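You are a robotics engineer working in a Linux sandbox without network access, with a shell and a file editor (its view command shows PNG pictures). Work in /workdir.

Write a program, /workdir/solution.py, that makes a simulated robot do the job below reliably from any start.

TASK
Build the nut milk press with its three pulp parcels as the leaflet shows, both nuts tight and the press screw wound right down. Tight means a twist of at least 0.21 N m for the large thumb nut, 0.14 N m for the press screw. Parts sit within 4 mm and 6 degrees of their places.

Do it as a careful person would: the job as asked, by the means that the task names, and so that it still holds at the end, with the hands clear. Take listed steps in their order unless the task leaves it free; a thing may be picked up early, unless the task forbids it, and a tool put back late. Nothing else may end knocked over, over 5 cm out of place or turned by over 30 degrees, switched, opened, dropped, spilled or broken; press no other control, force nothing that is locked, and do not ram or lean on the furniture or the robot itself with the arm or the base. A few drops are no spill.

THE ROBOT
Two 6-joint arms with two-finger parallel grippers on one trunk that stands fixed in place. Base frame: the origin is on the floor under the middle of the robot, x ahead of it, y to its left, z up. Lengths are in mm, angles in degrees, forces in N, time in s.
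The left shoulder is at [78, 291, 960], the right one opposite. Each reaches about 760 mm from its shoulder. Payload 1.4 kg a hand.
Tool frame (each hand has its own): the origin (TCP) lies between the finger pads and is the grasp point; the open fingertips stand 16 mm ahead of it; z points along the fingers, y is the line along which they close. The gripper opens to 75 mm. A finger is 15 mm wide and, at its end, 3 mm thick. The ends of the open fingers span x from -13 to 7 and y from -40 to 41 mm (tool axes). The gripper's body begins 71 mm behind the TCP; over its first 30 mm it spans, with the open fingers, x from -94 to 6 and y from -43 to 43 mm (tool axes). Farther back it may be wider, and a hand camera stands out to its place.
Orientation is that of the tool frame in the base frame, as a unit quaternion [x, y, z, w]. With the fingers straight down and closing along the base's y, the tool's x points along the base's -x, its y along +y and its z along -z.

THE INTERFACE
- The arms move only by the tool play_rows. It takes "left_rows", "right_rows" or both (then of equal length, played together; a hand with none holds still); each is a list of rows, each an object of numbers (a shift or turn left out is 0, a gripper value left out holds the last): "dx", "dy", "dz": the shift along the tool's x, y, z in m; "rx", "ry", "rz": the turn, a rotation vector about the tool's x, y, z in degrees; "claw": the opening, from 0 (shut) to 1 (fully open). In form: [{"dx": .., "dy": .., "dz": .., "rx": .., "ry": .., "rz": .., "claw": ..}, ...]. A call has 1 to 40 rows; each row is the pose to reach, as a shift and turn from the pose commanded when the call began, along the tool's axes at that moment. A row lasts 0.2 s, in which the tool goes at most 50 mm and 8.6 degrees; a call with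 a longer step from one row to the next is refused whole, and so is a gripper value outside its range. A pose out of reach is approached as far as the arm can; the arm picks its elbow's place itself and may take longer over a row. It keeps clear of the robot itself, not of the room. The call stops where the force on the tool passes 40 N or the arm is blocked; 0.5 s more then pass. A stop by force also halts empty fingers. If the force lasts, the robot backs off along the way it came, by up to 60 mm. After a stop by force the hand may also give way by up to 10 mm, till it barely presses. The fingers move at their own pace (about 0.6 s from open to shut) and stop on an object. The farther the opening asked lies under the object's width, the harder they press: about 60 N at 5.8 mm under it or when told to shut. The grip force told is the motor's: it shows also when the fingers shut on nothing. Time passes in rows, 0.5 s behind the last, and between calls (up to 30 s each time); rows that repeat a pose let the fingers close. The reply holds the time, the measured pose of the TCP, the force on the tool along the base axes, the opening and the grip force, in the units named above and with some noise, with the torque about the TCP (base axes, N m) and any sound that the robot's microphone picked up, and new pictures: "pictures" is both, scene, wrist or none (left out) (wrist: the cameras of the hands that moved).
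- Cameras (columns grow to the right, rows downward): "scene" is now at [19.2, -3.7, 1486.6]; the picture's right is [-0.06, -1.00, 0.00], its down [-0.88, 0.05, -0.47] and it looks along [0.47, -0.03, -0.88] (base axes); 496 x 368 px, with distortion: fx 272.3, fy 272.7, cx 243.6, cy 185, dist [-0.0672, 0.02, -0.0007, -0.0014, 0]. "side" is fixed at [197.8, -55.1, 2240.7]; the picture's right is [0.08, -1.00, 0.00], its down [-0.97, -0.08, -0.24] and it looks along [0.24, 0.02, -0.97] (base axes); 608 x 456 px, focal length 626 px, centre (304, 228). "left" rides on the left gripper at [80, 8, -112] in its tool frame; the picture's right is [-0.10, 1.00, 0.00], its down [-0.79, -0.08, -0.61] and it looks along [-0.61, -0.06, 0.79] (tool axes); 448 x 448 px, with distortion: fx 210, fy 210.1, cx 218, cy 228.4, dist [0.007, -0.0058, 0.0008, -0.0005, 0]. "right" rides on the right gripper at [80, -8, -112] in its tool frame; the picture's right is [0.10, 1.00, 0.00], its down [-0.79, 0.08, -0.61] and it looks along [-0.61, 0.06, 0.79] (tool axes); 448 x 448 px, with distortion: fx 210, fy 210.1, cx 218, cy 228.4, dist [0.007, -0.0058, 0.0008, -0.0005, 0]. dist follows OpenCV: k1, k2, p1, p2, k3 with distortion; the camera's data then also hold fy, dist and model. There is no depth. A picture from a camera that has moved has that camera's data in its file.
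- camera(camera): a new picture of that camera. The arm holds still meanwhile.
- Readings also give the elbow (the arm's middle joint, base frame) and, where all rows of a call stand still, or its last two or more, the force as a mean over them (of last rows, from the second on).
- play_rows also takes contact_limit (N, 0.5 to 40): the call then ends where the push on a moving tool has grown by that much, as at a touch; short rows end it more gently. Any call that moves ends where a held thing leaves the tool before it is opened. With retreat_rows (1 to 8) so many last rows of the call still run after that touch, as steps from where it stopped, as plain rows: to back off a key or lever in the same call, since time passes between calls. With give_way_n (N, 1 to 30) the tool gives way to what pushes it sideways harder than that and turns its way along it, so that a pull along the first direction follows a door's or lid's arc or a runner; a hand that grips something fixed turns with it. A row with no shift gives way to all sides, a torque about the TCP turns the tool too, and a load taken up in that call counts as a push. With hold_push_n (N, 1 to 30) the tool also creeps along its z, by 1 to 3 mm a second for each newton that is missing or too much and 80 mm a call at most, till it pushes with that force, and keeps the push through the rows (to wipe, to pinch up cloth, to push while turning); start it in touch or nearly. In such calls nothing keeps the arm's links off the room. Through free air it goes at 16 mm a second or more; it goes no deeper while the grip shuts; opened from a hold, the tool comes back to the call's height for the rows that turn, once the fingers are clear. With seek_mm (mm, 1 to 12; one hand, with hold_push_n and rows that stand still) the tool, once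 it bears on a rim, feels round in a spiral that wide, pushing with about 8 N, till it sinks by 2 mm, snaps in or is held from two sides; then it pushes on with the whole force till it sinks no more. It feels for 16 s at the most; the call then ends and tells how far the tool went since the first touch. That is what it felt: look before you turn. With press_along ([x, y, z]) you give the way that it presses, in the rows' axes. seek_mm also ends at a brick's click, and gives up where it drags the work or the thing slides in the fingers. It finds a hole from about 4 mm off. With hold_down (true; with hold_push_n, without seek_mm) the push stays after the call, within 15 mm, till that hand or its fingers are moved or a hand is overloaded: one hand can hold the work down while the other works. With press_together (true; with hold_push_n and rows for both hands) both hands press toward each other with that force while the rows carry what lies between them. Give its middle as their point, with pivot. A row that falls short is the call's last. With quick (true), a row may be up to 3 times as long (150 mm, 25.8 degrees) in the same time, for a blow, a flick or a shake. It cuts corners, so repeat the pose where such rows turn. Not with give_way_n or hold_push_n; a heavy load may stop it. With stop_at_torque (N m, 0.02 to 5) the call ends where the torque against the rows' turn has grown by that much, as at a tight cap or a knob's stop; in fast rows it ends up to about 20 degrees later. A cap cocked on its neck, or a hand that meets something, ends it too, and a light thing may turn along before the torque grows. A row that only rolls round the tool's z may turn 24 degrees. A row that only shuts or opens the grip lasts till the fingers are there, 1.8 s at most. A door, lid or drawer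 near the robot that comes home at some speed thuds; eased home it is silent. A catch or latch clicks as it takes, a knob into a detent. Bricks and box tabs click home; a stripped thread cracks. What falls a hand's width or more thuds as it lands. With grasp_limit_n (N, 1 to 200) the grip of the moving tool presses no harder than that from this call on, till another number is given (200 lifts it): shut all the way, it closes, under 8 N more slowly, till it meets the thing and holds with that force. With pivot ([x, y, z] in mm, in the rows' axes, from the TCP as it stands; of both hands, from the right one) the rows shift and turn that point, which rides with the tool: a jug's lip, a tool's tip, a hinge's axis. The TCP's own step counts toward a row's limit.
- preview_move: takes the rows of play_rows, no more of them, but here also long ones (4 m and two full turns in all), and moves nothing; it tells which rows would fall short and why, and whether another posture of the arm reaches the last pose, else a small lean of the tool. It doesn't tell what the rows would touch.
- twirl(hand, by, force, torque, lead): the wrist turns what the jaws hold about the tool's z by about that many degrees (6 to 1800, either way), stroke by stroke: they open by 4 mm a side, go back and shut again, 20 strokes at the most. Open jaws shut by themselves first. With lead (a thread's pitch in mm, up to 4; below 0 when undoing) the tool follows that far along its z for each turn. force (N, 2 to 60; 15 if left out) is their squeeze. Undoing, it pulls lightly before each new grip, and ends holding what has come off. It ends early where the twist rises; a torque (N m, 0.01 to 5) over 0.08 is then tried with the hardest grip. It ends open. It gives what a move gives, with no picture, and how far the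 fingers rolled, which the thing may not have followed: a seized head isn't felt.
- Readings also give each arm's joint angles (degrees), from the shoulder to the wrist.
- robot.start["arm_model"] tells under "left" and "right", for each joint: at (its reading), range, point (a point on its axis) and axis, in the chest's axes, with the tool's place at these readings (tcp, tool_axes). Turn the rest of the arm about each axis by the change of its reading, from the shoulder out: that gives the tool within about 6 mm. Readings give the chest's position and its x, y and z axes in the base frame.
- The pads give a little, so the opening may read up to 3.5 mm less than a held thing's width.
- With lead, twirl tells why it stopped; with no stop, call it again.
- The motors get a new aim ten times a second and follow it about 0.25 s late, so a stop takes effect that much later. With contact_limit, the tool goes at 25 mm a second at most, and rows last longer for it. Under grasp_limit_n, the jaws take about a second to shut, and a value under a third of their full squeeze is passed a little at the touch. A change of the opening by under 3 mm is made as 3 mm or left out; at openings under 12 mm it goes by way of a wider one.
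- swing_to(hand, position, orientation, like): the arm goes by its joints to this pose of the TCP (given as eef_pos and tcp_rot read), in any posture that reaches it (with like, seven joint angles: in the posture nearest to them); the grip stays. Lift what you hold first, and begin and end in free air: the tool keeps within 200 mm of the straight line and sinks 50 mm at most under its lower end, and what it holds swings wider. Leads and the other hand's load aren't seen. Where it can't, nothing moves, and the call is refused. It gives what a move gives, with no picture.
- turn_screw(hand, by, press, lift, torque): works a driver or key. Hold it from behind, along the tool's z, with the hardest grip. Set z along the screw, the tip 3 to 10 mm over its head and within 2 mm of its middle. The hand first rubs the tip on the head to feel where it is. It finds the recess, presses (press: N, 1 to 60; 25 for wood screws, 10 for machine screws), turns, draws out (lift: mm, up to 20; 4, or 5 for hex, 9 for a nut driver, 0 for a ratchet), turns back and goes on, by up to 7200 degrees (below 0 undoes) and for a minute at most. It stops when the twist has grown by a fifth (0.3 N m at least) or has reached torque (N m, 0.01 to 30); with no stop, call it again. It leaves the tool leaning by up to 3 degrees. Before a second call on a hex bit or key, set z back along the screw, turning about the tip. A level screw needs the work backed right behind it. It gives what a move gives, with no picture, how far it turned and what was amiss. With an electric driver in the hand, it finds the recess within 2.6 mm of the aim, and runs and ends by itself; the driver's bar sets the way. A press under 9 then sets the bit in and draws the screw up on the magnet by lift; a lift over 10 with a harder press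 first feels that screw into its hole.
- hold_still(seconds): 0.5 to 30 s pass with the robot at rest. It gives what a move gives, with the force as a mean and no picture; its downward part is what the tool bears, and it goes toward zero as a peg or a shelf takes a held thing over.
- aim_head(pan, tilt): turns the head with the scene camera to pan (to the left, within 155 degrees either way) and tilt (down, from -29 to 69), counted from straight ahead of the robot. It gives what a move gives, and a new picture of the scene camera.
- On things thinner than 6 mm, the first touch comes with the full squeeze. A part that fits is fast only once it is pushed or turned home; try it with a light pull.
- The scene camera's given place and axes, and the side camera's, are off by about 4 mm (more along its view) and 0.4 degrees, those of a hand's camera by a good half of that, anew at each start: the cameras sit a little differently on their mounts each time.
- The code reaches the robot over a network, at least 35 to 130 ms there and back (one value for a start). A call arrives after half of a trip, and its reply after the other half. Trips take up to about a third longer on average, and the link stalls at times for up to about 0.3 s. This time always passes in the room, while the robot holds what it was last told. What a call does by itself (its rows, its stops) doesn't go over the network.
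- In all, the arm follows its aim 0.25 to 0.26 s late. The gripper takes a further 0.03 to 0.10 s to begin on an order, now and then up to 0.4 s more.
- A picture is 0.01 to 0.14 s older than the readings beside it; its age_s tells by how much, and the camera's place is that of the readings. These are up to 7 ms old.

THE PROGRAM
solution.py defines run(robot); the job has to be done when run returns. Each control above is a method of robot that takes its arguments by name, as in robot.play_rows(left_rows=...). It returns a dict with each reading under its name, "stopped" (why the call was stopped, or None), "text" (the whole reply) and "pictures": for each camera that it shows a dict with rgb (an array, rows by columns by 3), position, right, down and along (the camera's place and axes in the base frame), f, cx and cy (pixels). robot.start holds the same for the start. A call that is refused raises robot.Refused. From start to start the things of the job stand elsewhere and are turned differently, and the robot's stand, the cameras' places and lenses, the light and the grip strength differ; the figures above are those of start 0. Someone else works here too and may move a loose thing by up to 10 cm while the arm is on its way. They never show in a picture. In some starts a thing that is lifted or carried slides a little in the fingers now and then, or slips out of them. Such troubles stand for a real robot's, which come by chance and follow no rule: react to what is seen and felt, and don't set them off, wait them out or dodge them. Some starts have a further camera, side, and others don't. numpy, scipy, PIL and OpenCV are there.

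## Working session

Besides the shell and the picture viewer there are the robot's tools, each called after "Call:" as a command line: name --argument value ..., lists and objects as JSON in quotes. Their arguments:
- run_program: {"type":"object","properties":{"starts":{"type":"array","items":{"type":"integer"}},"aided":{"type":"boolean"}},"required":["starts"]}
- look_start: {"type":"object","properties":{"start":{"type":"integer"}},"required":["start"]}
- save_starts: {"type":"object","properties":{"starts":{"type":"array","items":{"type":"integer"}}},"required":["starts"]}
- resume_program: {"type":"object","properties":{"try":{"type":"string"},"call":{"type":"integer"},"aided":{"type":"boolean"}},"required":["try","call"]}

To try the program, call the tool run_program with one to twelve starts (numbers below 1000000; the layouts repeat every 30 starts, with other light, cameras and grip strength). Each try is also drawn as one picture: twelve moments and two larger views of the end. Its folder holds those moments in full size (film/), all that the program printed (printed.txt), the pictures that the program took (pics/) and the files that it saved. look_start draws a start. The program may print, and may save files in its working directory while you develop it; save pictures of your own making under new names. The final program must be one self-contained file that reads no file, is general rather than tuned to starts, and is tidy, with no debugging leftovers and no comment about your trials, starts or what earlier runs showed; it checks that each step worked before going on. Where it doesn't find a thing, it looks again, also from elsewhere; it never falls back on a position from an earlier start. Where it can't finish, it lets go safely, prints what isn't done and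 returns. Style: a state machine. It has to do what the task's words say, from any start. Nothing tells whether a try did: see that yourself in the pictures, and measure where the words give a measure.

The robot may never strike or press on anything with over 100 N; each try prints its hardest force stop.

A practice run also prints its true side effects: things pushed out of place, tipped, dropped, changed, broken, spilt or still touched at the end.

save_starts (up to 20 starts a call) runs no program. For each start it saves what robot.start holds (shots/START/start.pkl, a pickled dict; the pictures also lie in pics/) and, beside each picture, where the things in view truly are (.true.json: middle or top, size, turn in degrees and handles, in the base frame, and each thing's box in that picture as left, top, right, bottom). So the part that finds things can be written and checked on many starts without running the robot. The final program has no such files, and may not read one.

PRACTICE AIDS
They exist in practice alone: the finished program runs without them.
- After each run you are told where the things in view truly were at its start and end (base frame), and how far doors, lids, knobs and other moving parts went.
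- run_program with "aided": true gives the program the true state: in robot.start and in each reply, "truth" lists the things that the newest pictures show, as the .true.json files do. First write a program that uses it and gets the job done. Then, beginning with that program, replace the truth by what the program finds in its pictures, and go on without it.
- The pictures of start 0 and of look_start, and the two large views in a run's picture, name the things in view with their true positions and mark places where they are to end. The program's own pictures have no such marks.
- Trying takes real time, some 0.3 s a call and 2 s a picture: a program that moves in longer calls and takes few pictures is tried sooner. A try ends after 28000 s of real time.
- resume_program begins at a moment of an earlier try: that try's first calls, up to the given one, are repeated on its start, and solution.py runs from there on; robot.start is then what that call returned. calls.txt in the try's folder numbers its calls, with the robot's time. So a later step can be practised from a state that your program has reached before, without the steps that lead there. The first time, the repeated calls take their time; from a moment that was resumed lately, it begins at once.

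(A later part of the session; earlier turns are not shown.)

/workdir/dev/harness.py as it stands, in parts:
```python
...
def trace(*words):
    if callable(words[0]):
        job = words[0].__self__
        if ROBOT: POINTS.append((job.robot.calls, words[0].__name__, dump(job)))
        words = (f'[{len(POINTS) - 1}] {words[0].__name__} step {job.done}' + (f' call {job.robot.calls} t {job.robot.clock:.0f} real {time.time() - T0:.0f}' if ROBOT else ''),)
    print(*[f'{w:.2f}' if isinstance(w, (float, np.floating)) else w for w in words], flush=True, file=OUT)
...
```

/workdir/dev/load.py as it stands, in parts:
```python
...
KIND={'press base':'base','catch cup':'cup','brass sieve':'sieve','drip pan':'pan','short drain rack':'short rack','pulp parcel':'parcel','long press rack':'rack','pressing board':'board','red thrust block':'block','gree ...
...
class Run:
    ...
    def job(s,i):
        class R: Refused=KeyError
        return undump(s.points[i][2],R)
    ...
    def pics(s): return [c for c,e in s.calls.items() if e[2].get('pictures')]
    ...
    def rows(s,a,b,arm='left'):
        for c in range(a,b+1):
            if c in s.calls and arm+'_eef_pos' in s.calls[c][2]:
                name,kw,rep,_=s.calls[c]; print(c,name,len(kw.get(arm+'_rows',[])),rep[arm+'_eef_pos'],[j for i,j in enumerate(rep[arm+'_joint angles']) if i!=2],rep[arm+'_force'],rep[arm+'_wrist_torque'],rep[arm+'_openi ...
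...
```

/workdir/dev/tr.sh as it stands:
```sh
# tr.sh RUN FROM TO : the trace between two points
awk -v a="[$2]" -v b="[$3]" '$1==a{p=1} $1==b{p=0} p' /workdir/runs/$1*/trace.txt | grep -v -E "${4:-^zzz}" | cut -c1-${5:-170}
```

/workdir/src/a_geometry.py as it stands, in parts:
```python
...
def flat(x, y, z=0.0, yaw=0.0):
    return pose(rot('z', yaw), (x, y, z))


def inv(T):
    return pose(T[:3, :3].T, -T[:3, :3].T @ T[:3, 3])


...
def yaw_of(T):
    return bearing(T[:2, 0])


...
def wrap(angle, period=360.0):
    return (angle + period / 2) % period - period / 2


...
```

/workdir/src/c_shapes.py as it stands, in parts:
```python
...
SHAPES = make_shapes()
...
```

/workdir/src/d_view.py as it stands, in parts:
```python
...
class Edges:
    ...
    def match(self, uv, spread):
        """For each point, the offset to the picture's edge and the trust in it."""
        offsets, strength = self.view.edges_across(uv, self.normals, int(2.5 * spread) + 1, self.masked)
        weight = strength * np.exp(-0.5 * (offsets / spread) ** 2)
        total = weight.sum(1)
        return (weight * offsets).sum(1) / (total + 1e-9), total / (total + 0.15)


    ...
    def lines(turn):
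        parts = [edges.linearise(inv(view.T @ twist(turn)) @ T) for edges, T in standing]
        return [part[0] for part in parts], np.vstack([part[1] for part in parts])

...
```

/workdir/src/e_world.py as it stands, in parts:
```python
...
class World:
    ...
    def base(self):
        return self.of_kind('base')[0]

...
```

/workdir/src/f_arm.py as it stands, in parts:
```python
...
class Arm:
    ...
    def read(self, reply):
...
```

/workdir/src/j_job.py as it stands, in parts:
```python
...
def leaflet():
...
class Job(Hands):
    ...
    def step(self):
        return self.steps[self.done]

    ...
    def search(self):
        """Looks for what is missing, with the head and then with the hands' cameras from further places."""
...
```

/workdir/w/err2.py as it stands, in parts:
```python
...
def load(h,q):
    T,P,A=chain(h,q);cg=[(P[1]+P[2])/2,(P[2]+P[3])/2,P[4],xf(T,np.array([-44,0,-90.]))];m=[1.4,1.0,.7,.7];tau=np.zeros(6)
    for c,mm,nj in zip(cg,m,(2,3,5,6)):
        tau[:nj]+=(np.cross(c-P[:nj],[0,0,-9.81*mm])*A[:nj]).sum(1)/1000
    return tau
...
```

```bash
cd /workdir && grep "^\[" runs/021_start112/trace.txt | awk '{print $1,$2,$4,$6,$8,$10}' | sed -n '1,6p;62,200p' | paste - - - - - | cut -c1-220
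```

```text
[0] wake 0 0 0 0	[1] survey 0 2 2 1	[2] search 0 30 59 72	[3] place_base 0 30 59 72	[4] place_base 0 55 104 127
[5] place_base 0 78 137 168	[61] fetch 8 762 1224 1521	[62] revisit 8 762 1224 1521	[63] fit 8 773 1242 1541	[64] check 8 793 1263 1576
[65] recover 8 795 1264 1579	[66] search 8 801 1273 1590	[67] fetch 8 801 1273 1590	[68] revisit 8 801 1273 1590	[69] advance 8 804 1283 1600
[70] fetch 9 804 1283 1600	[71] fetch 9 828 1317 1645	[72] fit 9 846 1341 1673	[73] check 9 881 1380 1741	[74] advance 9 883 1380 1744
[75] fetch 10 883 1380 1744	[76] fit 10 897 1403 1769	[77] check 10 913 1424 1803	[78] advance 10 915 1425 1806	[79] fetch 11 915 1425 1806
[80] fetch 11 939 1457 1848	[81] fit 11 951 1473 1868	[82] check 11 978 1503 1919	[83] advance 11 980 1504 1922	[84] fetch 12 980 1504 1922
[85] fetch 12 1002 1536 1961	[86] fit 12 1013 1559 1983	[87] check 12 1036 1588 2028	[88] advance 12 1038 1588 2030	[89] fetch 13 1038 1588 2030
[90] fetch 13 1066 1626 2072	[91] fit 13 1078 1650 2096	[92] check 13 1100 1675 2140	[93] advance 13 1102 1676 2142	[94] fetch 14 1102 1676 2142
[95] fetch 14 1126 1712 2181	[96] fit 14 1141 1738 2207	[97] wind 14 1157 1759 2242	[98] tighten 14 1161 1764 2251	[99] recover 14 1172 1780 2272
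[100] search 14 1182 1793 2282	[101] fetch 14 1182 1793 2282	[102] wind 14 1182 1793 2282	[103] wind 14 1196 1817 2315	[104] wind 14 1210 1844 2350
[105] wind 14 1222 1870 2388	[106] wind 14 1232 1895 2426	[107] wind 14 1242 1920 2466	[108] wind 14 1252 1945 2509	[109] wind 14 1262 1967 2545
[110] wind 14 1272 1992 2586	[111] wind 14 1282 2019 2635	[112] wind 14 1293 2045 2684	[113] wind 14 1303 2067 2722	[114] wind 14 1313 2091 2765
[115] tighten 14 1323 2108 2787	[116] check 14 1335 2128 2820	[117] advance 14 1337 2129 2822	[118] fetch 15 1337 2129 2822	[119] fetch 15 1359 2161 2858
[120] fit 15 1375 2188 2883	[121] wind 15 1388 2204 2911	[122] tighten 15 1392 2209 2920	[123] recover 15 1402 2224 2940	[124] search 15 1412 2237 2953
[125] fetch 15 1412 2237 2953	[126] wind 15 1412 2237 2953	[127] wind 15 1428 2265 2997	[128] wind 15 1442 2295 3047	[129] wind 15 1452 2318 3089
[130] wind 15 1462 2346 3141	[131] wind 15 1472 2370 3186	[132] wind 15 1486 2400 3233	[133] wind 15 1496 2426 3282	[134] wind 15 1507 2450 3319
[135] wind 15 1517 2473 3359	[136] wind 15 1527 2497 3400	[137] wind 15 1537 2521 3436	[138] wind 15 1549 2547 3472	[139] tighten 15 1559 2564 3494
[140] check 15 1571 2582 3519	[141] advance 15 1573 2583 3521	[142] fetch 16 1573 2583 3521	[143] fit 16 1583 2597 3533	[144] wind 16 1600 2619 3562
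[145] tighten 16 1604 2623 3569	[146] recover 16 1615 2640 3586	[147] search 16 1625 2653 3596	[148] fetch 16 1625 2653 3596	[149] wind 16 1625 2653 3596
[150] wind 16 1641 2679 3630	[151] wind 16 1651 2705 3667	[152] wind 16 1661 2731 3699	[153] wind 16 1671 2756 3742	[154] wind 16 1681 2780 3775
[155] wind 16 1692 2805 3812	[156] wind 16 1704 2829 3842	[157] tighten 16 1714 2853 3877	[158] check 16 1729 2874 3903	[159] advance 16 1731 2874 3905
[160] finish 17 1731 2874 3905				
```

```bash
cd /workdir && bash dev/tr.sh 021_start112 96 118 "trim|~" 200;  bash dev/tr.sh 021_start112 143 160 "trim|~" 200
```

```text
[96] fit step 14 call 1141 t 1738 real 2207
   hover 0.83 0.80 [ 1.8 -0.6  3.1  0.5 -0.1  0. ]
     align [1.9 1.1 0.2]
   hover 0.84 0.81 [-0.3 -0.5  3.4  0.6  0.6  0.1]
     align [0.6 0.9 0.5 0.3]
   lowered [-0.1  0.2 -5.1  2.1  0.7  0. ]
   seen 0.85 [ 0.2  0.2 -4.8  1.9  0.7  0.1] proud -4.29
[97] wind step 14 call 1157 t 1759 real 2242
     turned -90.31 -84.74 True lag [0. 0. 0. 0. 0. 0.] [1.9, 1.3, 1.4] [0.08, -0.31, -0.11] 28.60 28.10
[98] tighten step 14 call 1161 t 1764 real 2251
     turned -86.25 -2.99 False lag [-1.1  1.4 -1.3  1.1  1.1  3. ] [-8.7, -3.0, -3.3] [-0.03, -0.11, 0.06] 55.70 0.10
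   lies 0.81 0.73 [-0.  -0.7  9.2]
Trouble: the left arm was stopped: stopped in row 12 (left hand): the held thing left the tool; the commanded pose is now the measured one
[99] recover step 14 call 1172 t 1780 real 2272
[100] search step 14 call 1182 t 1793 real 2282
   missing []
[101] fetch step 14 call 1182 t 1793 real 2282
[102] wind step 14 call 1182 t 1793 real 2282
   lies 0.83 0.72 [0.2 0.2 8. ]
     turned -90.10 89.64 False lag [-0.4 -1.3  0.6 -0.7  0.2  1.6] [6.8, 2.0, 3.4] [0.01, 0.02, 0.11] 29.30 14.90
[103] wind step 14 call 1196 t 1817 real 2315
     turned 89.62 -90.13 False lag [ 0.6 -2.   1.  -1.   0.8 -0.9] [6.8, 4.0, 2.2] [-0.05, 0.05, -0.07] 56.20 0.00
   lies 0.83 0.72 [-0.   0.3  7.1]
     turned -90.04 89.58 False lag [-0.4 -1.6  1.4 -1.3 -0.3  1.6] [6.4, 1.3, 3.1] [0.11, -0.08, 0.1] 29.00 13.40
[104] wind step 14 call 1210 t 1844 real 2350
     turned 89.47 -89.82 False lag [ 0.5 -2.4  1.5 -1.3  0.8 -1.2] [7.4, 3.8, 1.8] [-0.06, 0.07, -0.11] 56.20 0.10
   lies 0.84 0.72 [0.4 0.6 6.9]
     turned -89.92 89.57 False lag [-0.3 -1.6  1.2 -0.9  0.4  1.8] [6.1, 0.5, 2.7] [0.1, -0.08, 0.12] 28.80 13.10
[105] wind step 14 call 1222 t 1870 real 2388
     turned 89.53 -89.97 False lag [ 0.5 -2.   1.1 -1.2  0.9 -1.2] [5.5, 3.4, 2.8] [-0.12, 0.04, -0.11] 55.70 0.00
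   lies 0.84 0.71 [0.6 0.6 6.4]
     turned -89.90 89.66 False lag [-0.3 -1.8  1.1 -0.7  1.7  1.7] [6.2, 1.4, 1.6] [-0.03, -0.15, 0.09] 28.80 10.00
[106] wind step 14 call 1232 t 1895 real 2426
     turned 89.63 -89.94 False lag [ 0.7 -1.7  0.6 -0.7 -0.8 -1. ] [7.6, 3.1, 1.3] [-0.01, 0.1, -0.04] 55.70 0.10
   lies 0.84 0.71 [0.3 0.7 5.4]
     turned -89.90 90.39 False lag [-0.4 -1.7  0.9 -0.7  1.2  0.9] [7.4, 1.1, 2.4] [-0.05, 0.07, 0.1] 28.80 15.50
[107] wind step 14 call 1242 t 1920 real 2466
     turned 90.33 -89.96 False lag [ 0.6 -1.7  0.6 -1.  -0.9 -1. ] [6.2, 3.6, 3.0] [0.05, 0.11, -0.1] 55.70 0.10
   lies 0.83 0.72 [0.3 0.8 4.9]
     turned -89.98 90.02 False lag [-0.3 -1.7  1.  -0.6  1.2  1.3] [7.5, 1.7, 2.9] [0.0, -0.1, 0.1] 28.80 15.90
[108] wind step 14 call 1252 t 1945 real 2509
     turned 89.93 -89.92 False lag [ 0.5 -2.1  1.2 -1.3 -0.9 -1.2] [6.9, 3.1, 1.8] [-0.01, 0.1, -0.06] 55.70 0.10
   lies 0.83 0.69 [0.2 0.7 3.6]
     turned -89.88 89.91 False lag [-0.1 -1.7  1.1 -0.6  1.3  1.6] [7.8, 1.7, 2.1] [-0.01, -0.02, 0.07] 28.80 16.30
[109] wind step 14 call 1262 t 1967 real 2545
     turned 89.98 -89.94 False lag [ 0.6 -1.5  0.5 -0.9 -0.9 -1.1] [7.0, 3.2, 1.9] [0.02, 0.1, -0.1] 55.70 0.00
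   lies 0.84 0.73 [0.8 0.8 3.9]
     turned -89.91 89.69 False lag [-0.2 -1.7  0.9 -0.4  1.4  1.8] [5.6, 1.2, 1.7] [-0.04, -0.14, 0.14] 28.80 15.60
[110] wind step 14 call 1272 t 1992 real 2586
     turned 89.59 -90.10 False lag [ 0.5 -2.2  1.4 -1.4 -0.9 -1. ] [6.6, 2.7, 2.3] [0.0, 0.13, -0.11] 55.70 0.10
   lies 0.82 0.69 [0.4 0.7 2.7]
     turned -89.92 90.21 False lag [-0.2 -1.7  1.1 -0.5  1.5  1.3] [6.7, 0.6, 2.8] [0.02, -0.07, 0.09] 28.80 16.10
[111] wind step 14 call 1282 t 2019 real 2635
     turned 90.09 -90.12 False lag [ 0.5 -1.5  0.7 -1.2 -0.9 -1. ] [6.2, 4.5, 1.4] [-0.02, 0.1, -0.05] 55.70 0.10
   lies 0.83 0.69 [0.6 0.5 2.5]
     turned -90.05 89.83 False lag [-0.2 -1.7  1.2 -0.7  1.5  1.6] [5.6, 0.5, 0.7] [0.01, -0.15, 0.06] 28.80 15.40
[112] wind step 14 call 1293 t 2045 real 2684
     turned 89.83 -89.89 False lag [ 0.5 -1.8  0.8 -0.8 -0.8 -1.2] [6.8, 2.2, 2.2] [-0.01, 0.11, -0.11] 55.70 0.00
   lies 0.83 0.69 [0.4 0.7 1.3]
     turned -89.95 90.21 False lag [-0.  -1.6  0.9 -0.3  1.5  1.4] [7.3, 1.7, 2.6] [0.02, 0.03, 0.12] 28.80 16.00
[113] wind step 14 call 1303 t 2067 real 2722
     turned 90.21 -89.95 False lag [ 0.7 -1.7  0.8 -0.9 -1.  -1. ] [6.5, 2.7, 1.0] [0.04, 0.11, -0.07] 55.70 0.10
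   lies 0.81 0.67 [0.7 0.7 0.9]
     turned -89.83 89.94 False lag [-0.1 -1.6  1.  -0.3  1.7  1.6] [7.1, 1.0, 3.1] [-0.05, 0.01, 0.17] 28.80 15.00
[114] wind step 14 call 1313 t 2091 real 2765
     turned 89.85 -90.08 False lag [ 0.5 -1.7  0.8 -0.9 -0.9 -1. ] [6.7, 3.1, 2.0] [-0.01, 0.09, -0.04] 55.70 0.10
   lies 0.82 0.70 [0.5 0.7 0. ]
     turned -90.14 -74.73 True lag [0. 0. 0. 0. 0. 0.] [1.6, 1.4, 1.2] [-0.07, -0.02, -0.2] 28.80 15.70
[115] tighten step 14 call 1323 t 2108 real 2787
     turned -75.62 -1.56 False lag [-0.4  1.2 -0.9  0.7  0.8  2.8] [-8.3, -2.9, -2.9] [-0.04, -0.13, 0.09] 55.70 0.00
   lies 0.81 0.70 [0.7 0.3 1. ]
     turned -1.79 15.54 True lag [0. 0. 0. 0. 0. 0.] [0.0, 0.4, 0.7] [-0.02, -0.03, 0.02] 28.80 58.20
[116] check step 14 call 1335 t 2128 real 2820
   lies 0.86 0.81 [0.1 0.2 2. ]
[117] advance step 14 call 1337 t 2129 real 2822
Step 15 done: nut
[143] fit step 16 call 1583 t 2597 real 3533
   hover 0.83 0.82 [-0.1  1.7  2.9  0.3  0.4  0.4]
     align [1.9 0.9 0.7 0.7 1.5 1.1 0.3]
   hover 0.83 0.82 [ 0.2  0.1  2.8 -0.1  0.5  0.6]
     align [0.4]
   lowered [-1.   0.8 -5.6  1.4  1.   0.5]
   seen 0.85 [-1.7  0.9 -5.1  1.1  1.1  0.6] proud -4.49
[144] wind step 16 call 1600 t 2619 real 3562
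     turned -88.83 -86.96 True lag [0. 0. 0. 0. 0. 0.] [-0.6, -0.3, -1.0] [-0.08, 0.05, -0.14] 46.80 27.80
[145] tighten step 16 call 1604 t 2623 real 3569
     turned -87.13 -1.24 False lag [-0.8  0.8 -0.4  0.4 -0.8  2.5] [-8.6, -0.7, -2.9] [0.07, -0.04, 0.08] 68.90 0.00
   lies 0.84 0.80 [ 0.6  0.2 11.9]
Trouble: the left arm was stopped: stopped in row 12 (left hand): the held thing left the tool; the commanded pose is now the measured one
[146] recover step 16 call 1615 t 2640 real 3586
[147] search step 16 call 1625 t 2653 real 3596
   missing []
[148] fetch step 16 call 1625 t 2653 real 3596
[149] wind step 16 call 1625 t 2653 real 3596
   lies 0.83 0.78 [ 0.8  0.4 12.6]
     turned -89.98 90.20 False lag [-0.3 -1.7  1.  -1.1 -0.1  1.4] [5.9, -0.1, 2.9] [0.09, -0.13, 0.1] 47.00 11.50
[150] wind step 16 call 1641 t 2679 real 3630
     turned 90.20 -89.59 False lag [ 0.5 -1.6  0.7 -1.1  0.8 -1.3] [6.0, 1.1, 1.8] [-0.07, 0.08, -0.07] 69.10 0.00
   lies 0.84 0.80 [ 0.9  0.3 11.3]
     turned -89.44 89.82 False lag [-0.3 -1.6  1.1 -1.1 -0.4  1.9] [5.5, -0.4, 2.3] [0.07, -0.2, 0.11] 47.00 11.10
[151] wind step 16 call 1651 t 2705 real 3667
     turned 89.72 -89.81 False lag [ 0.5 -1.8  0.9 -1.1  0.9 -1.1] [7.5, 1.9, 3.0] [-0.07, 0.06, -0.09] 69.10 0.20
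   lies 0.84 0.77 [1.  0.4 9.7]
     turned -89.81 90.01 False lag [-0.4 -1.7  1.1 -1.1 -0.1  1.5] [4.7, -0.7, 2.0] [0.05, -0.23, 0.13] 47.00 11.30
[152] wind step 16 call 1661 t 2731 real 3699
     turned 90.01 -89.93 False lag [ 0.5 -1.7  0.8 -0.9  0.9 -1. ] [7.1, 2.1, 2.2] [-0.07, 0.05, -0.09] 69.10 0.10
   lies 0.85 0.80 [1.1 0.3 8.5]
     turned -89.88 90.03 False lag [-0.3 -1.6  1.  -1.   0.1  1.6] [7.7, -0.4, 2.8] [0.03, 0.1, 0.1] 47.00 11.10
[153] wind step 16 call 1671 t 2756 real 3742
     turned 90.25 -89.94 False lag [ 0.7 -1.8  0.8 -1.   0.8 -0.9] [6.2, 1.2, 2.8] [-0.13, 0.06, -0.06] 69.10 0.00
   lies 0.85 0.81 [0.6 0.2 6.7]
     turned -90.12 90.17 False lag [-0.4 -1.8  1.2 -1.2 -0.2  1.4] [6.2, -0.7, 2.8] [0.12, -0.22, 0.12] 47.00 11.70
[154] wind step 16 call 1681 t 2780 real 3775
     turned 90.14 -89.90 False lag [ 0.6 -2.   1.3 -1.4  0.8 -0.9] [7.9, 0.4, 2.4] [-0.13, 0.06, -0.09] 69.10 0.00
   lies 0.84 0.80 [0.7 0.2 5.3]
     turned -89.92 90.24 False lag [-0.2 -1.5  0.9 -0.9  0.1  1.5] [6.5, 0.6, 2.9] [-0.02, 0.06, 0.1] 46.80 10.50
[155] wind step 16 call 1692 t 2805 real 3812
     turned 90.15 -89.93 False lag [ 0.5 -1.5  0.7 -0.9  0.8 -1. ] [7.4, 1.3, 2.4] [-0.08, 0.08, -0.09] 68.90 0.10
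   lies 0.84 0.79 [0.8 0.3 3.9]
     turned -90.06 90.04 False lag [-0.4 -1.8  1.1 -1.   0.2  1.6] [5.3, -0.6, 2.6] [0.11, -0.26, 0.1] 47.00 10.70
[156] wind step 16 call 1704 t 2829 real 3842
     turned 90.02 -89.68 False lag [ 0.5 -1.6  0.7 -1.   0.9 -1.3] [7.0, 1.1, 1.5] [-0.11, 0.06, -0.05] 69.10 0.10
   lies 0.84 0.80 [0.8 0.1 2.4]
     turned -89.51 76.07 True lag [0. 0. 0. 0. 0. 0.] [-3.1, 1.0, 0.2] [-0.01, 0.06, -0.19] 47.00 12.10
[157] tighten step 16 call 1714 t 2853 real 3877
     turned 76.17 -1.00 False lag [ 0.7  1.1 -0.7  0.7  1.   0.2] [-4.8, -0.8, -2.2] [-0.07, -0.08, -0.08] 69.10 0.00
   lies 0.85 0.82 [ 0.7  0.3 -0.1]
     turned -0.35 7.00 True lag [0. 0. 0. 0. 0. 0.] [0.3, -0.6, 0.5] [0.03, -0.01, 0.06] 46.30 57.80
[158] check step 16 call 1729 t 2874 real 3903
   lies 0.85 0.82 [ 0.4  0.1 -0.2]
[159] advance step 16 call 1731 t 2874 real 3905
Step 17 done: screw
```

```bash
cd /workdir && cat > dev/x.py <<'EOF'
exec(open('/workdir/dev/load.py').read())
import collections,re
for st in (102,105,109):
    r=Run(f'021_start{st}')
    keys=collections.Counter(k for c,e in r.calls.items() for k in e[2])
    print(st,{k[:40]:v for k,v in keys.items() if 'left_' not in k and 'right_' not in k})
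    for c,e in r.calls.items():
        t=e[2].get('text','')
        m=re.search(r'(sound|heard|click|thud|crack).{0,80}',t)
        if m: print(c,m.group(0))
r=Run('021_start102')
c=r.pics()[-3]; print(c, r.calls[c][2]['truth'] if 'truth' in r.calls[c][2] else None)
EOF
python dev/x.py | cut -c1-2500
```

```text
102 {'stopped': 1863, 'text': 1863, 'clock': 1576, 'chest position': 1576, 'chest axes': 1576, 'head pan, tilt': 1576, 'truth': 1863, 'pictures': 1863, "left joints allow a turn about the tool'": 1461, 'right joints allow a turn about the tool': 80, 'taken': 287, 'left hand out of reach, approached as fa': 2, 'stops so far': 1353, 'stopped in row 15 (left hand)': 3, 'stopped in row 6 (left hand)': 3, 'stopped in row 4 (left hand)': 3, 'stopped in row 5 (left hand)': 2, 'stopped in row 14 (left hand)': 2, 'stopped in row 26 (left hand)': 1, 'stopped in row 3 (left hand)': 2, 'stopped in row 13 (left hand)': 1, 'stopped in row 8 (left hand)': 1}
105 {'stopped': 2078, 'text': 2078, 'clock': 1754, 'chest position': 1754, 'chest axes': 1754, 'head pan, tilt': 1754, 'truth': 2078, 'pictures': 2078, "left joints allow a turn about the tool'": 1529, 'right joints allow a turn about the tool': 188, 'taken': 324, 'stopped in row 1 (left hand)': 1, 'stopped in row 4 (left hand)': 5, 'stopped in row 15 (left hand)': 1, 'stopped in row 29 (left hand)': 1, 'stopped in row 10 (left hand)': 1, 'stopped in row 6 (left hand)': 2, 'stopped in row 31 (left hand)': 1, 'stopped in row 3 (left hand)': 4, 'stopped in row 23 (left hand)': 1, 'stopped in row 26 (left hand)': 1, 'stopped in row 12 (left hand)': 2, 'stopped in row 14 (left hand)': 1, 'stopped in row 8 (left hand)': 1, 'stopped in row 9 (left hand)': 2}
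109 {'stopped': 628, 'text': 628, 'clock': 521, 'chest position': 521, 'chest axes': 521, 'head pan, tilt': 521, 'truth': 628, 'pictures': 628, "left joints allow a turn about the tool'": 410, 'right joints allow a turn about the tool': 64, 'taken': 107, 'stopped in row 6 (left hand)': 3}
1813 [{'name': 'press base', 'centre': [341.0, 412.0, 846.0], 'size': [240.0, 195.0, 212.0], 'yaw': -79.0, 'tilt': 0, 'foot_top_z': [740.0, 952.0]}, {'name': 'catch cup', 'centre': [279.0, 400.0, 772.0], 'size': [55.0, 55.0, 36.0], 'yaw': -17.0, 'tilt': 0, 'foot_top_z': [754.0, 790.0]}, {'name': 'brass sieve', 'centre': [279.0, 399.0, 790.0], 'size': [57.0, 57.0, 24.0], 'yaw': 119.0, 'tilt': 0, 'foot_top_z': [778.0, 802.0]}, {'name': 'drip pan', 'centre': [349.0, 413.0, 816.0], 'size': [140.0, 132.0, 17.0], 'yaw': -79.0, 'tilt': 0, 'foot_top_z': [808.0, 825.0]}, {'name': 'short drain rack', 'centre': [367.0, 416.0, 817.0], 'size': [128.0, 56.0, 10.0], 'yaw': -80.0, 'tilt': 0, 'foot_top_z': [812.0, 822.0]}, {'name': 'pulp parcel', 'centre': [369.0, 413.0, 830.0], 'size': [100.0, 52.0, 16.0], 'yaw': 100.0, 'tilt': 0, 'foot_top_z': [822.0, 838.0]}, {'name': 'long press rack', 'centre': [368.0, 418.0, 866.0], 'size': [226.0, 56.0, 8.0], 'yaw': -79.0, 'tilt': 0, 'foot_top_z': [862.0, 870.0]}, {'name': 'pulp parcel', 'centre': [369.0, 414.0, 854.0], 'size': [100.0, 52.0, 16.0], 'yaw': 101.0, 'tilt': 0, 'foot_top_z': [846.0, 862.0]}, {'name': 'long press rack', 'centre': [368.0, 417.0, 842.0], 'size': [226.0, 56.0, 8.0], 'yaw': -79.0, 'tilt': 0, 'foot_top_z': [838.0, 846.0]}, {'name': 'pulp parcel', 'centre': [368.0, 415.0, 878.0], 'size': [100.0, 52.0, 16.0], 'yaw': -80.0, 'tilt': 0, 'foot_top_z': [870.0, 886.0]}, {'name': 'pressing board', 'centre': [367.0, 417.0, 894.0], 'size': [226.0, 56.0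, 16.0], 'yaw': -80.0, 'tilt': 0, 'foot_top_z': [886.0, 902.0]}, {'name': 'red thrust block', 'centre': [366.0, 416.0, 906.0], 'size': [36.0, 36.0, 16.0], 'yaw': 30.0, 'tilt': 0, 'foot_top_z': [898.0, 914.0]}, {'name': 'green cross bar', 'centre': [367.0, 416.0, 925.0], 'size': [232.0, 34.0, 14.0], 'yaw': -79.0, 'tilt': 0, 'foot_top_z': [918.0, 932.0]}, {'name': 'steel collar', 'centre': [349.0, 512.0, 936.0], 'size': [22.0, 22.0, 8.0], 'yaw': 41.0, 'tilt': 0, 'foot_top_z': [932.0, 940.0]}, {'name': 'steel collar', 'centre': [385.0, 321.0, 936.0], 'size': [22.0, 22.0, 8.0], 'yaw': 9.0, 'tilt': 0, 'foot_top_z': [932.0, 940.0]}, {'name': 'large thumb nut', 'centre': [350.0, 512.0, 947.0], 'size': [30.0, 30.0, 15.0], 'yaw': 116.0, 'tilt': 0, 'foot_top_z': [940.0, 955.0]}]
```

```bash
cd /workdir && cat > dev/x.py <<'EOF'
exec(open('/workdir/dev/load.py').read())
for st in (102,105,108,112):
    r=Run(f'021_start{st}')
    a=[p[0] for i,p in enumerate(r.points) if p[1]=='tighten' and r.job(i).done==14][-1]
    print(st)
    for c in range(a-5,a+16):
        name,kw,rep,_=r.calls[c]; nut=[t for t in rep['truth'] if 'nut' in t['name']]
        if name=='camera' or kw.get('stop_at_torque') or c==a-5: print(c,name,kw.get('stop_at_torque',''),len(kw.get('left_rows',[])),rep.get('left_joint angles',[0])[-1],rep.get('left_wrist_torque'),[(t['yaw'],t['foot_top_z'][0]) for t in nut],(rep['stopped'] or '')[:150])
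EOF
python dev/x.py | cut -c1-300; grep -h -B1 -A2 "turned.*True" runs/021_start102/trace.txt | grep -v "trim\|^--" | tail -60 | cut -c1-150
```

```text
102
1333 play_rows  1 82.1 [-0.02, -0.12, -0.03] [(128.0, 940.0)] 
1335 play_rows 0.15 29 64.0 [0.02, -0.11, -0.09] [(127.0, 940.0)] stopped in row 5 (left hand): the torque grew by the amount asked; the commanded pose is now the measured one
1341 camera  0 0 None [(127.0, 940.0)] 
1349 play_rows 0.32 33 -12.9 [0.07, 0.03, 0.04] [(116.0, 940.0)] stopped in row 14 (left hand): the torque grew by the amount asked; the commanded pose is now the measured one
105
1351 play_rows  1 80.7 [0.03, -0.02, 0.03] [(-175.0, 941.0)] 
1353 play_rows 0.15 29 -84.6 [0.02, -0.1, 0.03] [(8.0, 940.0)] stopped in row 29 (left hand): the torque grew by the amount asked; the commanded pose is now the measured one
1359 camera  0 0 None [(8.0, 940.0)] 
1364 play_rows 0.32 32 -10.0 [-0.15, -0.04, 0.01] [(0.0, 940.0)] stopped in row 10 (left hand): the torque grew by the amount asked; the commanded pose is now the measured one
1370 camera  0 0 None [(0.0, 940.0)] 
108
1204 play_rows  1 85.5 [-0.08, 0.08, -0.05] [(143.0, 940.0)] 
1206 play_rows 0.15 30 82.5 [0.02, 0.03, -0.14] [(143.0, 940.0)] stopped in row 3 (left hand): the torque grew by the amount asked; the commanded pose is now the measured one
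1212 camera  0 0 None [(143.0, 940.0)] 
1220 play_rows 0.32 33 -27.6 [-0.08, -0.03, 0.88] [(141.0, 940.0)] 
1222 play_rows 0.32 38 -58.7 [0.01, -0.01, -0.11] [(145.0, 940.0)] stopped in row 30 (left hand): the torque grew by the amount asked; the commanded pose is now the measured one
112
1318 play_rows  1 83.0 [-0.02, 0.13, -0.01] [(100.0, 940.0)] 
1320 play_rows 0.15 30 67.9 [-0.07, -0.02, -0.2] [(86.0, 940.0)] stopped in row 4 (left hand): the torque grew by the amount asked; the commanded pose is now the measured one
1326 camera  0 0 None [(86.0, 940.0)] 
1331 play_rows 0.32 33 -14.4 [-0.02, -0.03, 0.02] [(69.0, 940.0)] stopped in row 18 (left hand): the torque grew by the amount asked; the commanded pose is now the measured one
1337 camera  0 0 None [(69.0, 940.0)] 
     ~ 1100 {'stops so far': '4, the hardest at 40 N', 'stopped in row 4 (left hand)': 'the torque grew by the amount asked; the commanded pose is now
     turned -90.24 -82.57 True lag [0. 0. 0. 0. 0. 0.] [3.8, 4.0, 4.6] [0.12, -0.35, -0.11] 28.50 26.20
     ~ 1101 {'stops so far': '4, the hardest at 40 N'}
     ~ 1102 {'stops so far': '4, the hardest at 40 N'}
     ~ 1335 {'stops so far': '4, the hardest at 40 N', 'stopped in row 5 (left hand)': 'the torque grew by the amount asked; the commanded pose is now
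     turned -90.66 -72.56 True lag [0. 0. 0. 0. 0. 0.] [1.1, 0.7, -0.5] [0.02, -0.11, -0.09] 28.90 11.10
     ~ 1336 {'stops so far': '4, the hardest at 40 N'}
     ~ 1337 {'stops so far': '4, the hardest at 40 N'}
     ~ 1349 {'stops so far': '4, the hardest at 40 N', 'stopped in row 14 (left hand)': 'the torque grew by the amount asked; the commanded pose is no
     turned -0.26 11.64 True lag [0. 0. 0. 0. 0. 0.] [-1.1, -1.4, -0.2] [0.07, 0.03, 0.04] 28.90 55.50
     ~ 1350 {'stops so far': '4, the hardest at 40 N'}
     ~ 1351 {'stops so far': '4, the hardest at 40 N'}
     ~ 1412 {'stops so far': '4, the hardest at 40 N', 'stopped in row 4 (left hand)': 'the torque grew by the amount asked; the commanded pose is now
     turned -85.41 -79.53 True lag [0. 0. 0. 0. 0. 0.] [2.0, 2.1, 1.1] [-0.08, -0.21, -0.09] 28.50 26.20
     ~ 1413 {'stops so far': '4, the hardest at 40 N'}
     ~ 1414 {'stops so far': '4, the hardest at 40 N'}
     ~ 1574 {'stops so far': '4, the hardest at 40 N', 'stopped in row 14 (left hand)': 'the torque grew by the amount asked; the commanded pose is no
     turned -90.01 -13.90 True lag [0. 0. 0. 0. 0. 0.] [-0.5, 1.2, -0.3] [-0.06, -0.14, -0.11] 28.90 15.70
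     ~ 1575 {'stops so far': '4, the hardest at 40 N'}
     ~ 1576 {'stops so far': '4, the hardest at 40 N'}
     ~ 1586 {'stops so far': '4, the hardest at 40 N', 'stopped in row 26 (left hand)': 'the torque grew by the amount asked; the commanded pose is no
     turned -0.07 29.41 True lag [0. 0. 0. 0. 0. 0.] [0.0, -0.5, 0.5] [-0.09, 0.09, 0.03] 28.10 56.00
     ~ 1587 {'stops so far': '4, the hardest at 40 N'}
     ~ 1588 {'stops so far': '4, the hardest at 40 N'}
     ~ 1661 {'stops so far': '4, the hardest at 40 N', 'stopped in row 3 (left hand)': 'the torque grew by the amount asked; the commanded pose is now
     turned -88.04 -85.37 True lag [0. 0. 0. 0. 0. 0.] [-0.7, 0.5, -1.0] [-0.04, -0.1, -0.04] 46.60 26.10
     ~ 1662 {'stops so far': '4, the hardest at 40 N'}
     ~ 1663 {'stops so far': '4, the hardest at 40 N'}
     ~ 1785 {'stops so far': '4, the hardest at 40 N', 'stopped in row 3 (left hand)': 'the torque grew by the amount asked; the commanded pose is now
     turned -89.76 -86.36 True lag [0. 0. 0. 0. 0. 0.] [3.1, 3.5, 3.5] [-0.05, -0.12, -0.24] 47.40 10.10
     ~ 1786 {'stops so far': '4, the hardest at 40 N'}
     ~ 1787 {'stops so far': '4, the hardest at 40 N'}
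     ~ 1801 {'stops so far': '4, the hardest at 40 N', 'stopped in row 4 (left hand)': 'the torque grew by the amount asked; the commanded pose is now
     turned 31.41 31.39 True lag [0. 0. 0. 0. 0. 0.] [-0.5, -0.2, 1.4] [0.13, -0.14, -0.03] 46.20 55.20
     ~ 1802 {'stops so far': '4, the hardest at 40 N'}
     ~ 1803 {'stops so far': '4, the hardest at 40 N'}
     ~ 1818 {'stops so far': '4, the hardest at 40 N', 'stopped in row 6 (left hand)': 'the torque grew by the amount asked; the commanded pose is now
     turned -60.04 -59.41 True lag [0. 0. 0. 0. 0. 0.] [0.6, -0.7, 0.8] [0.0, -0.09, 0.11] 46.20 55.70
     ~ 1819 {'stops so far': '4, the hardest at 40 N'}
   STRIP screw 0.15 True -60.04 -59.40
     ~ 1820 {'stops so far': '4, the hardest at 40 N', 'stopped in row 6 (left hand)': 'the torque grew by the amount asked; the commanded pose is now
     turned -59.40 -58.79 True lag [0. 0. 0. 0. 0. 0.] [0.1, -0.4, -0.4] [0.02, 0.03, 0.09] 46.20 56.00
     ~ 1821 {'stops so far': '4, the hardest at 40 N'}
   STRIP screw 0.30 True -59.40 -58.79
     ~ 1847 {'stops so far': '4, the hardest at 40 N', 'stopped in row 5 (left hand)': 'the torque grew by the amount asked; the commanded pose is now
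     turned -59.41 -58.71 True lag [0. 0. 0. 0. 0. 0.] [1.5, 0.4, 0.5] [-0.15, -0.12, 0.05] 28.10 55.70
     ~ 1848 {'stops so far': '4, the hardest at 40 N'}
   STRIP nut 0.15 True -59.41 -58.71
     ~ 1849 {'stops so far': '4, the hardest at 40 N', 'stopped in row 8 (left hand)': 'the torque grew by the amount asked; the commanded pose is now
     turned -58.71 -55.54 True lag [0. 0. 0. 0. 0. 0.] [0.3, 0.3, 0.2] [-0.16, 0.01, -0.07] 28.10 55.60
     ~ 1850 {'stops so far': '4, the hardest at 40 N'}
   STRIP nut 0.30 True -58.71 -55.64
```

```bash
cd /workdir && for s in 102 105; do grep -h -B3 "STRIP" runs/021_start$s/trace.txt | grep -E "turned|STRIP" | paste - - | awk '{$1=$1};1' | cut -c1-190; done; grep -h -B8 -A3 "turned -0.*False" runs/021_start108/trace.txt | grep -v "~" | cut -c1-150 | head -50
```

```text
turned -60.04 -59.41 True lag [0. 0. 0. 0. 0. 0.] [0.6, -0.7, 0.8] [0.0, -0.09, 0.11] 46.20 55.70 STRIP screw 0.15 True -60.04 -59.40
turned -59.40 -58.79 True lag [0. 0. 0. 0. 0. 0.] [0.1, -0.4, -0.4] [0.02, 0.03, 0.09] 46.20 56.00 STRIP screw 0.30 True -59.40 -58.79
turned -58.79 -24.66 False lag [-1.4 0.8 -0.4 1.7 -1.2 6.9] [-5.0, -0.3, 1.3] [0.09, 0.21, 1.15] 46.20 55.70 STRIP screw 0.45 False -58.79 -24.95
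turned -24.95 6.75 False lag [-1.1 -1.6 1.3 2.1 -0.1 9.6] [7.9, 1.9, 2.6] [0.14, -0.05, 1.55] 46.60 56.10 STRIP screw 0.60 False -24.95 6.35
turned 6.35 38.05 False lag [-0.9 -1.5 1.3 0.5 0.7 9.9] [8.3, 2.1, 3.8] [-0.05, 0.0, 1.62] 46.20 55.20 STRIP screw 0.80 False 6.35 37.75
turned 37.75 71.20 False lag [-1. -1.4 1.3 -0.2 2.5 8.1] [8.0, 1.2, 2.9] [-0.35, 0.23, 1.43] 46.20 54.70 STRIP screw 1.00 False 37.75 70.90
turned -59.41 -58.71 True lag [0. 0. 0. 0. 0. 0.] [1.5, 0.4, 0.5] [-0.15, -0.12, 0.05] 28.10 55.70 STRIP nut 0.15 True -59.41 -58.71
turned -58.71 -55.54 True lag [0. 0. 0. 0. 0. 0.] [0.3, 0.3, 0.2] [-0.16, 0.01, -0.07] 28.10 55.60 STRIP nut 0.30 True -58.71 -55.64
turned -55.64 -18.41 False lag [-0.6 1.3 -1. 1.7 0.9 4.6] [-6.5, -1.1, 0.5] [0.08, -0.14, 0.56] 28.10 55.90 STRIP nut 0.45 False -55.64 -18.51
turned -18.51 16.23 False lag [-1. -1.3 0.9 -0.6 -0.9 6.7] [4.7, 0.1, 1.5] [0.2, -0.04, 0.93] 28.10 56.00 STRIP nut 0.60 False -18.51 16.13
turned 16.13 49.90 False lag [-1. -1.1 0.8 -0.1 1.6 7.8] [7.7, -1.2, 4.1] [-0.14, 0.07, 1.1] 28.50 56.30 STRIP nut 0.80 False 16.13 49.79
turned 49.79 84.67 False lag [-0.5 -1.5 1.2 -0.5 1.8 7.1] [7.6, -1.8, 2.0] [-0.16, 0.28, 1.02] 28.90 56.40 STRIP nut 1.00 False 49.79 84.56
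turned -59.70 -58.61 True lag [0. 0. 0. 0. 0. 0.] [1.1, 0.4, 2.1] [0.07, -0.16, -0.09] 46.40 53.20 STRIP screw 0.15 True -59.70 -58.60
turned -58.60 -57.04 True lag [0. 0. 0. 0. 0. 0.] [0.2, 0.6, 0.5] [-0.03, -0.11, 0.06] 46.40 53.60 STRIP screw 0.30 True -58.60 -57.04
turned -57.04 -57.04 True lag [0. 0. 0. 0. 0. 0.] [-0.8, 0.1, -0.5] [-0.04, -0.1, 0.09] 46.40 53.70 STRIP screw 0.45 True -57.04 -57.03
turned -57.03 -54.58 True lag [0. 0. 0. 0. 0. 0.] [-0.2, 0.7, 0.7] [-0.04, -0.05, 0.04] 46.40 53.80 STRIP screw 0.60 True -57.03 -54.67
turned -54.67 -20.80 False lag [-1.1 1.7 -1. 1.5 -1.1 7.4] [-6.1, 0.4, -0.3] [0.23, 0.22, 1.16] 46.40 53.20 STRIP screw 0.80 False -54.67 -21.09
turned -21.09 13.24 False lag [-0.9 -1.4 1.1 0.7 -0.8 7.2] [5.6, 1.0, 2.0] [0.01, 0.01, 1.13] 46.40 53.30 STRIP screw 1.00 False -21.09 12.95
turned 12.95 45.12 False lag [-1.2 -1.5 1.2 0.2 1.4 9.1] [8.7, -0.4, 2.7] [-0.23, 0.02, 1.46] 46.60 53.90 STRIP screw 1.30 False 12.95 44.92
turned -59.13 -52.87 True lag [0. 0. 0. 0. 0. 0.] [0.6, -1.1, -0.3] [0.02, 0.08, -0.03] 28.30 54.80 STRIP nut 0.15 True -59.13 -52.87
turned -52.87 -49.38 True lag [0. 0. 0. 0. 0. 0.] [1.2, -1.1, 0.9] [-0.07, 0.02, -0.02] 28.30 54.30 STRIP nut 0.30 True -52.87 -49.38
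turned -49.38 -14.48 False lag [-0.9 1.3 -1. 1.3 -0.8 6.5] [-7.8, 0.6, -0.4] [0.17, -0.01, 0.92] 28.60 54.10 STRIP nut 0.45 False -49.38 -14.59
turned -14.59 21.14 False lag [-0.6 -1.8 1.3 -0.1 0.9 6.1] [10.6, -2.3, 4.0] [-0.09, 0.04, 0.84] 28.80 54.00 STRIP nut 0.60 False -14.59 21.04
turned 21.04 58.25 False lag [-0.6 -1.7 1.3 -0.2 -0. 4.5] [9.9, -2.2, 3.5] [-0.03, 0.29, 0.6] 28.90 53.90 STRIP nut 0.80 False 21.04 58.44
turned 58.44 97.34 False lag [-0.4 -1.7 1. -0.6 1.3 3.1] [6.4, -1.7, 2.2] [-0.11, 0.02, 0.37] 28.30 53.20 STRIP nut 1.00 False 58.44 97.23
```

```bash
cd /workdir && cat >> dev/load.py <<'EOF'
def true_things(r,c):
    return [(KIND[t['name']],flat(*t['centre'][:2],t['foot_top_z'][0],t['yaw'])@flat(0,18*(t['name']=='drip pan')),t['tilt']) for t in r.calls[c][2]['truth'] if t['name'] in KIND]
def true_on_seat(r,c,step):
    th=true_things(r,c); base=[T for k,T,_ in th if k=='base']
    if not base: return None
    seat=base[0]@step.seat; near=sorted([(np.linalg.norm(T[:3,3]-seat[:3,3]),i) for i,(k,T,_) in enumerate(th) if k==step.kind])
    if not near: return None
    _,T,tilt=th[near[0][1]]; U=inv(seat)@T
    return np.r_[U[:3,3],wrap(yaw_of(U),180) if SHAPES[step.kind].period>=180 else 0,tilt]
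EOF
cat > dev/sits.py <<'EOF'
exec(open('/workdir/dev/load.py').read())
import re
steps=leaflet(); rows={}
for d in sorted(glob.glob(f'/workdir/runs/{sys.argv[1]}_*')):
    r=Run(d.split('/')[-1]); lines=open(d+'/trace.txt').read().split('\n')
    for i,l in enumerate(lines):
        m=re.match(r'\[(\d+)\] check step (\d+) call (\d+)',l)
        if m and int(m[2])<14:
            rest=[x for x in lines[i+1:i+9] if '~' not in x]; lie=next((x for x in rest if 'lies' in x),''); c=int(m[3])+2
            rows.setdefault(int(m[2]),[]).append(f"{d[-3:]} {c:4d} {'BAD' if any(x.startswith('Trouble') for x in rest[:rest.index(lie)+2]) else '   '} {lie[8:]:42s} true {np.round(true_on_seat(r,c,steps[int(m[2])]),1)}")
for k in sorted(rows):
    if len(sys.argv)<3 or str(k) in sys.argv[2:]: print(steps[k].kind); print('\n'.join(rows[k]))
EOF
python dev/sits.py 021 0 2 3 4 6 8 10 | sed 's/  */ /g'
```

```text
cup
102 394 BAD 0.72 0.57 [ 2.4 -5.8 -1.4] 6.03 true [ 2.5 -9. -3. 0. 11. ]
102 431 0.77 0.67 [ 0.4 -0.8 0.6] 0.65 true [ 1.1 -0.6 0. 0. 0. ]
103 261 0.70 0.61 [-0.3 -0.7 0.6] 0.67 true [ 0.3 -0.3 0. 0. 0. ]
104 302 BAD 0.24 0.17 [ 9.6 -42.3 -2.2] 5.94 true [ 0.3 5.5 -15. 0. 86. ]
105 301 0.75 0.67 [-0.1 -0.3 0.3] 0.86 true [-0.4 -1.3 0. 0. 0. ]
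106 210 0.77 0.71 [-0.1 -0.9 0.8] 0.14 true [-1.3 -0.5 0. 0. 0. ]
107 217 0.81 0.76 [0.1 1. 0.4] 0.90 true [0.4 1.8 0. 0. 0. ]
108 253 0.74 0.64 [ 0.2 -0.7 0.7] 0.92 true [ 0.7 -0.8 0. 0. 0. ]
109 299 BAD 0.76 0.65 [ -0.1 -12.1 4.7] 10.29 true [ 1.4 -8.9 -2. 0. 10. ]
109 353 0.77 0.68 [ 0.1 -1.2 0.5] 0.51 true [ 0. -0.6 0. 0. 0. ]
111 257 0.83 0.78 [0.1 1.4 0.5] 0.31 true [-0.6 1.6 0. 0. 0. ]
112 273 0.76 0.63 [-0.1 -0.1 0.6] 1.16 true [-0.7 -0.7 0. 0. 0. ]
113 184 BAD 0.74 0.61 [ 2.8 -5.1 3.7] 7.29 true [ 2. -2.6 -2. 0. 7. ]
113 225 0.75 0.63 [-0. -1.5 1.2] 2.26 true [0.6 0.3 0. 0. 0. ]
pan
102 526 0.81 0.72 [ 0.5 0.3 -1.1] 1.04 true [ 0.5 -2. 0. 0. 0. ]
103 358 0.83 0.72 [ 0.5 0.2 -1.3] 1.23 true [ 1.4 -1.9 0. 0. 0. ]
105 428 0.80 0.70 [ 0.8 1.1 -1. ] 0.66 true [ 0.6 -2. 0. 0. 0. ]
106 310 0.83 0.74 [-0.6 0.3 -1. ] 1.17 true [-0.5 -1.5 0. 0. 0. ]
108 397 0.82 0.70 [-0.2 0.4 -1. ] 1.36 true [ 0.2 -1.1 0. 0. 0. ]
109 450 0.83 0.74 [ 0.3 0.2 -1.2] 1.07 true [ 0.7 -2. 0. 0. 0. ]
111 421 0.81 0.70 [ 0.8 1.7 -0.3] 0.90 true [-0.1 0.4 0. 0. 0. ]
112 383 0.82 0.73 [-0.6 0.4 -0.9] 0.68 true [-0.9 -1.8 0. 0. 0. ]
113 352 0.82 0.72 [-0. 0.5 -1.2] 0.85 true [-0.1 -1.9 0. 0. 0. ]
short rack
102 598 0.78 0.64 [ 0.8 -1.3 0.9] 0.25 true [ 1. -1.7 0. -1. 0. ]
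103 449 BAD 0.84 0.78 [5.3 9.2 6.5] 1.10 true [0. 0.1 0. 0. 0. ]
105 495 0.79 0.64 [ 0.6 -1.5 0.7] 0.18 true [-0.2 -1.9 0. 0. 0. ]
108 452 0.78 0.65 [-0. -2.2 0.6] 0.31 true [ 0.2 -2.1 0. -1. 0. ]
109 550 0.77 0.64 [ 0.4 -1. 0.5] 0.32 true [ 0.5 -1.5 0. 0. 0. ]
111 484 0.78 0.64 [-0.4 2.3 0.7] 0.44 true [0.3 2.1 0. 0. 0. ]
112 462 0.78 0.65 [ 0.3 -1.4 0.7] 0.48 true [-0.3 -1.7 0. 1. 0. ]
113 421 0.77 0.63 [ 0.7 -0.6 0.5] 0.33 true [ 1.3 -1.6 0. 0. 0. ]
parcel
102 634 0.84 0.76 [ 1.2 0. -1.2] 2.56 true [ 4.2 -1.3 0. -1. 0. ]
105 556 0.84 0.79 [ 0.1 -0.6 0.6] 1.30 true [ 2.9 -1.1 0. -1. 0. ]
108 485 0.79 0.70 [-1.8 0.4 2.2] 5.65 true [ 2.5 0.1 0. -1. 0. ]
109 588 BAD 0.82 0.74 [ 0.4 3.8 -0.6] 2.52 true [ 3.5 2.9 0. -1. 0. ]
111 540 0.84 0.78 [0.7 0.8 0.9] 0.56 true [-2.2 0.7 0. 0. 0. ]
112 525 0.84 0.76 [-0.7 0.5 -0.2] 0.20 true [ 1.9 0. 0. -1. 0. ]
113 477 0.84 0.78 [ 2.8 0.7 -0.3] 2.87 true [ 5.3 -1. 0. -1. 0. ]
parcel
102 722 0.84 0.76 [ 1.4 -0.9 0.8] 4.01 true [ 4.2 -1.3 0. 0. 0. ]
105 658 0.83 0.76 [ 1.9 -0.7 1.7] 4.01 true [ 1.8 -2.1 0. 0. 0. ]
108 587 0.83 0.76 [-3.4 -0.5 1.1] 1.37 true [-0.2 -0.7 0. 0. 0. ]
111 657 0.85 0.78 [0.3 0.6 0.6] 2.90 true [ 2. 0.6 0. -1. 0. ]
112 641 0.82 0.74 [ 1. -1.1 0.5] 3.36 true [ 1.8 -1. 0. -1. 0. ]
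113 622 BAD 0.83 0.75 [ 4.3 1.3 -0.5] 3.14 true [7.1 0.3 0. 0. 0. ]
113 659 0.83 0.77 [-0.6 -0. -2.2] 4.56 true [-0.8 -0.8 0. -1. 0. ]
parcel
102 827 0.83 0.75 [ 1.4 -0.9 1.7] 3.79 true [ 2. -1.9 0. 0. 0. ]
105 783 0.81 0.69 [-1.1 -0.7 0.1] 2.59 true [-0.1 -0.9 0. 0. 0. ]
108 688 0.82 0.78 [-4.1 0.2 1.7] 0.53 true [-1.1 -0.2 0. -1. 0. ]
111 771 0.85 0.80 [ 0.3 -0.2 0.9] 2.79 true [ 1.7 -0.4 0. -1. 0. ]
112 755 BAD 0.82 0.75 [ 3.2 -0.9 5.1] 6.32 true [ 1.8 -1. 0. -1. 0. ]
112 795 BAD 0.83 0.71 [-0.3 2.4 3.3] 4.95 true [0.2 2.3 0. 1. 0. ]
113 758 0.83 0.74 [ 0.1 -0.6 1.8] 4.11 true [ 1.2 -0.6 0. -1. 0. ]
block
102 932 0.85 0.79 [ 0.2 -2.3 0.9] 0.43 true [ 0.8 -2.7 0.5 0. 0. ]
105 880 BAD 0.84 0.76 [ 0.4 -0.9 0.5] 5.28 true [-0.3 -2.9 0.5 0. 0. ]
105 938 BAD 0.85 0.79 [-0.3 -1.7 4. ] 6.97 true [-1.2 -2.9 0.5 0. 0. ]
105 978 BAD 0.85 0.79 [ 1.8 -2.2 4. ] 8.27 true [-0.3 -2.9 0.5 0. 0. ]
105 1017 BAD 0.85 0.76 [ 0.8 -0.4 0.9] 7.51 true [-0.3 -2.9 0.5 0. 0. ]
108 845 BAD 0.80 0.68 [ 0.6 -4. 4.1] 4.51 true [ 0.2 -2.1 0.5 0. 0. ]
111 880 BAD 0.84 0.77 [ 0. -0.8 -0.1] 7.10 true [0.3 2.1 0.5 0. 0. ]
111 918 BAD 0.85 0.80 [ 0.1 -0.1 2. ] 7.74 true [0.3 2.1 0.5 0. 0. ]
112 915 0.85 0.78 [-0.6 -3.9 2. ] 1.11 true [-0.5 -2.7 0.5 0. 0. ]
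113 876 0.84 0.76 [ 0.7 -2.6 2.7] 1.14 true [ 0.5 -2.7 0.5 0. 0. ]
```

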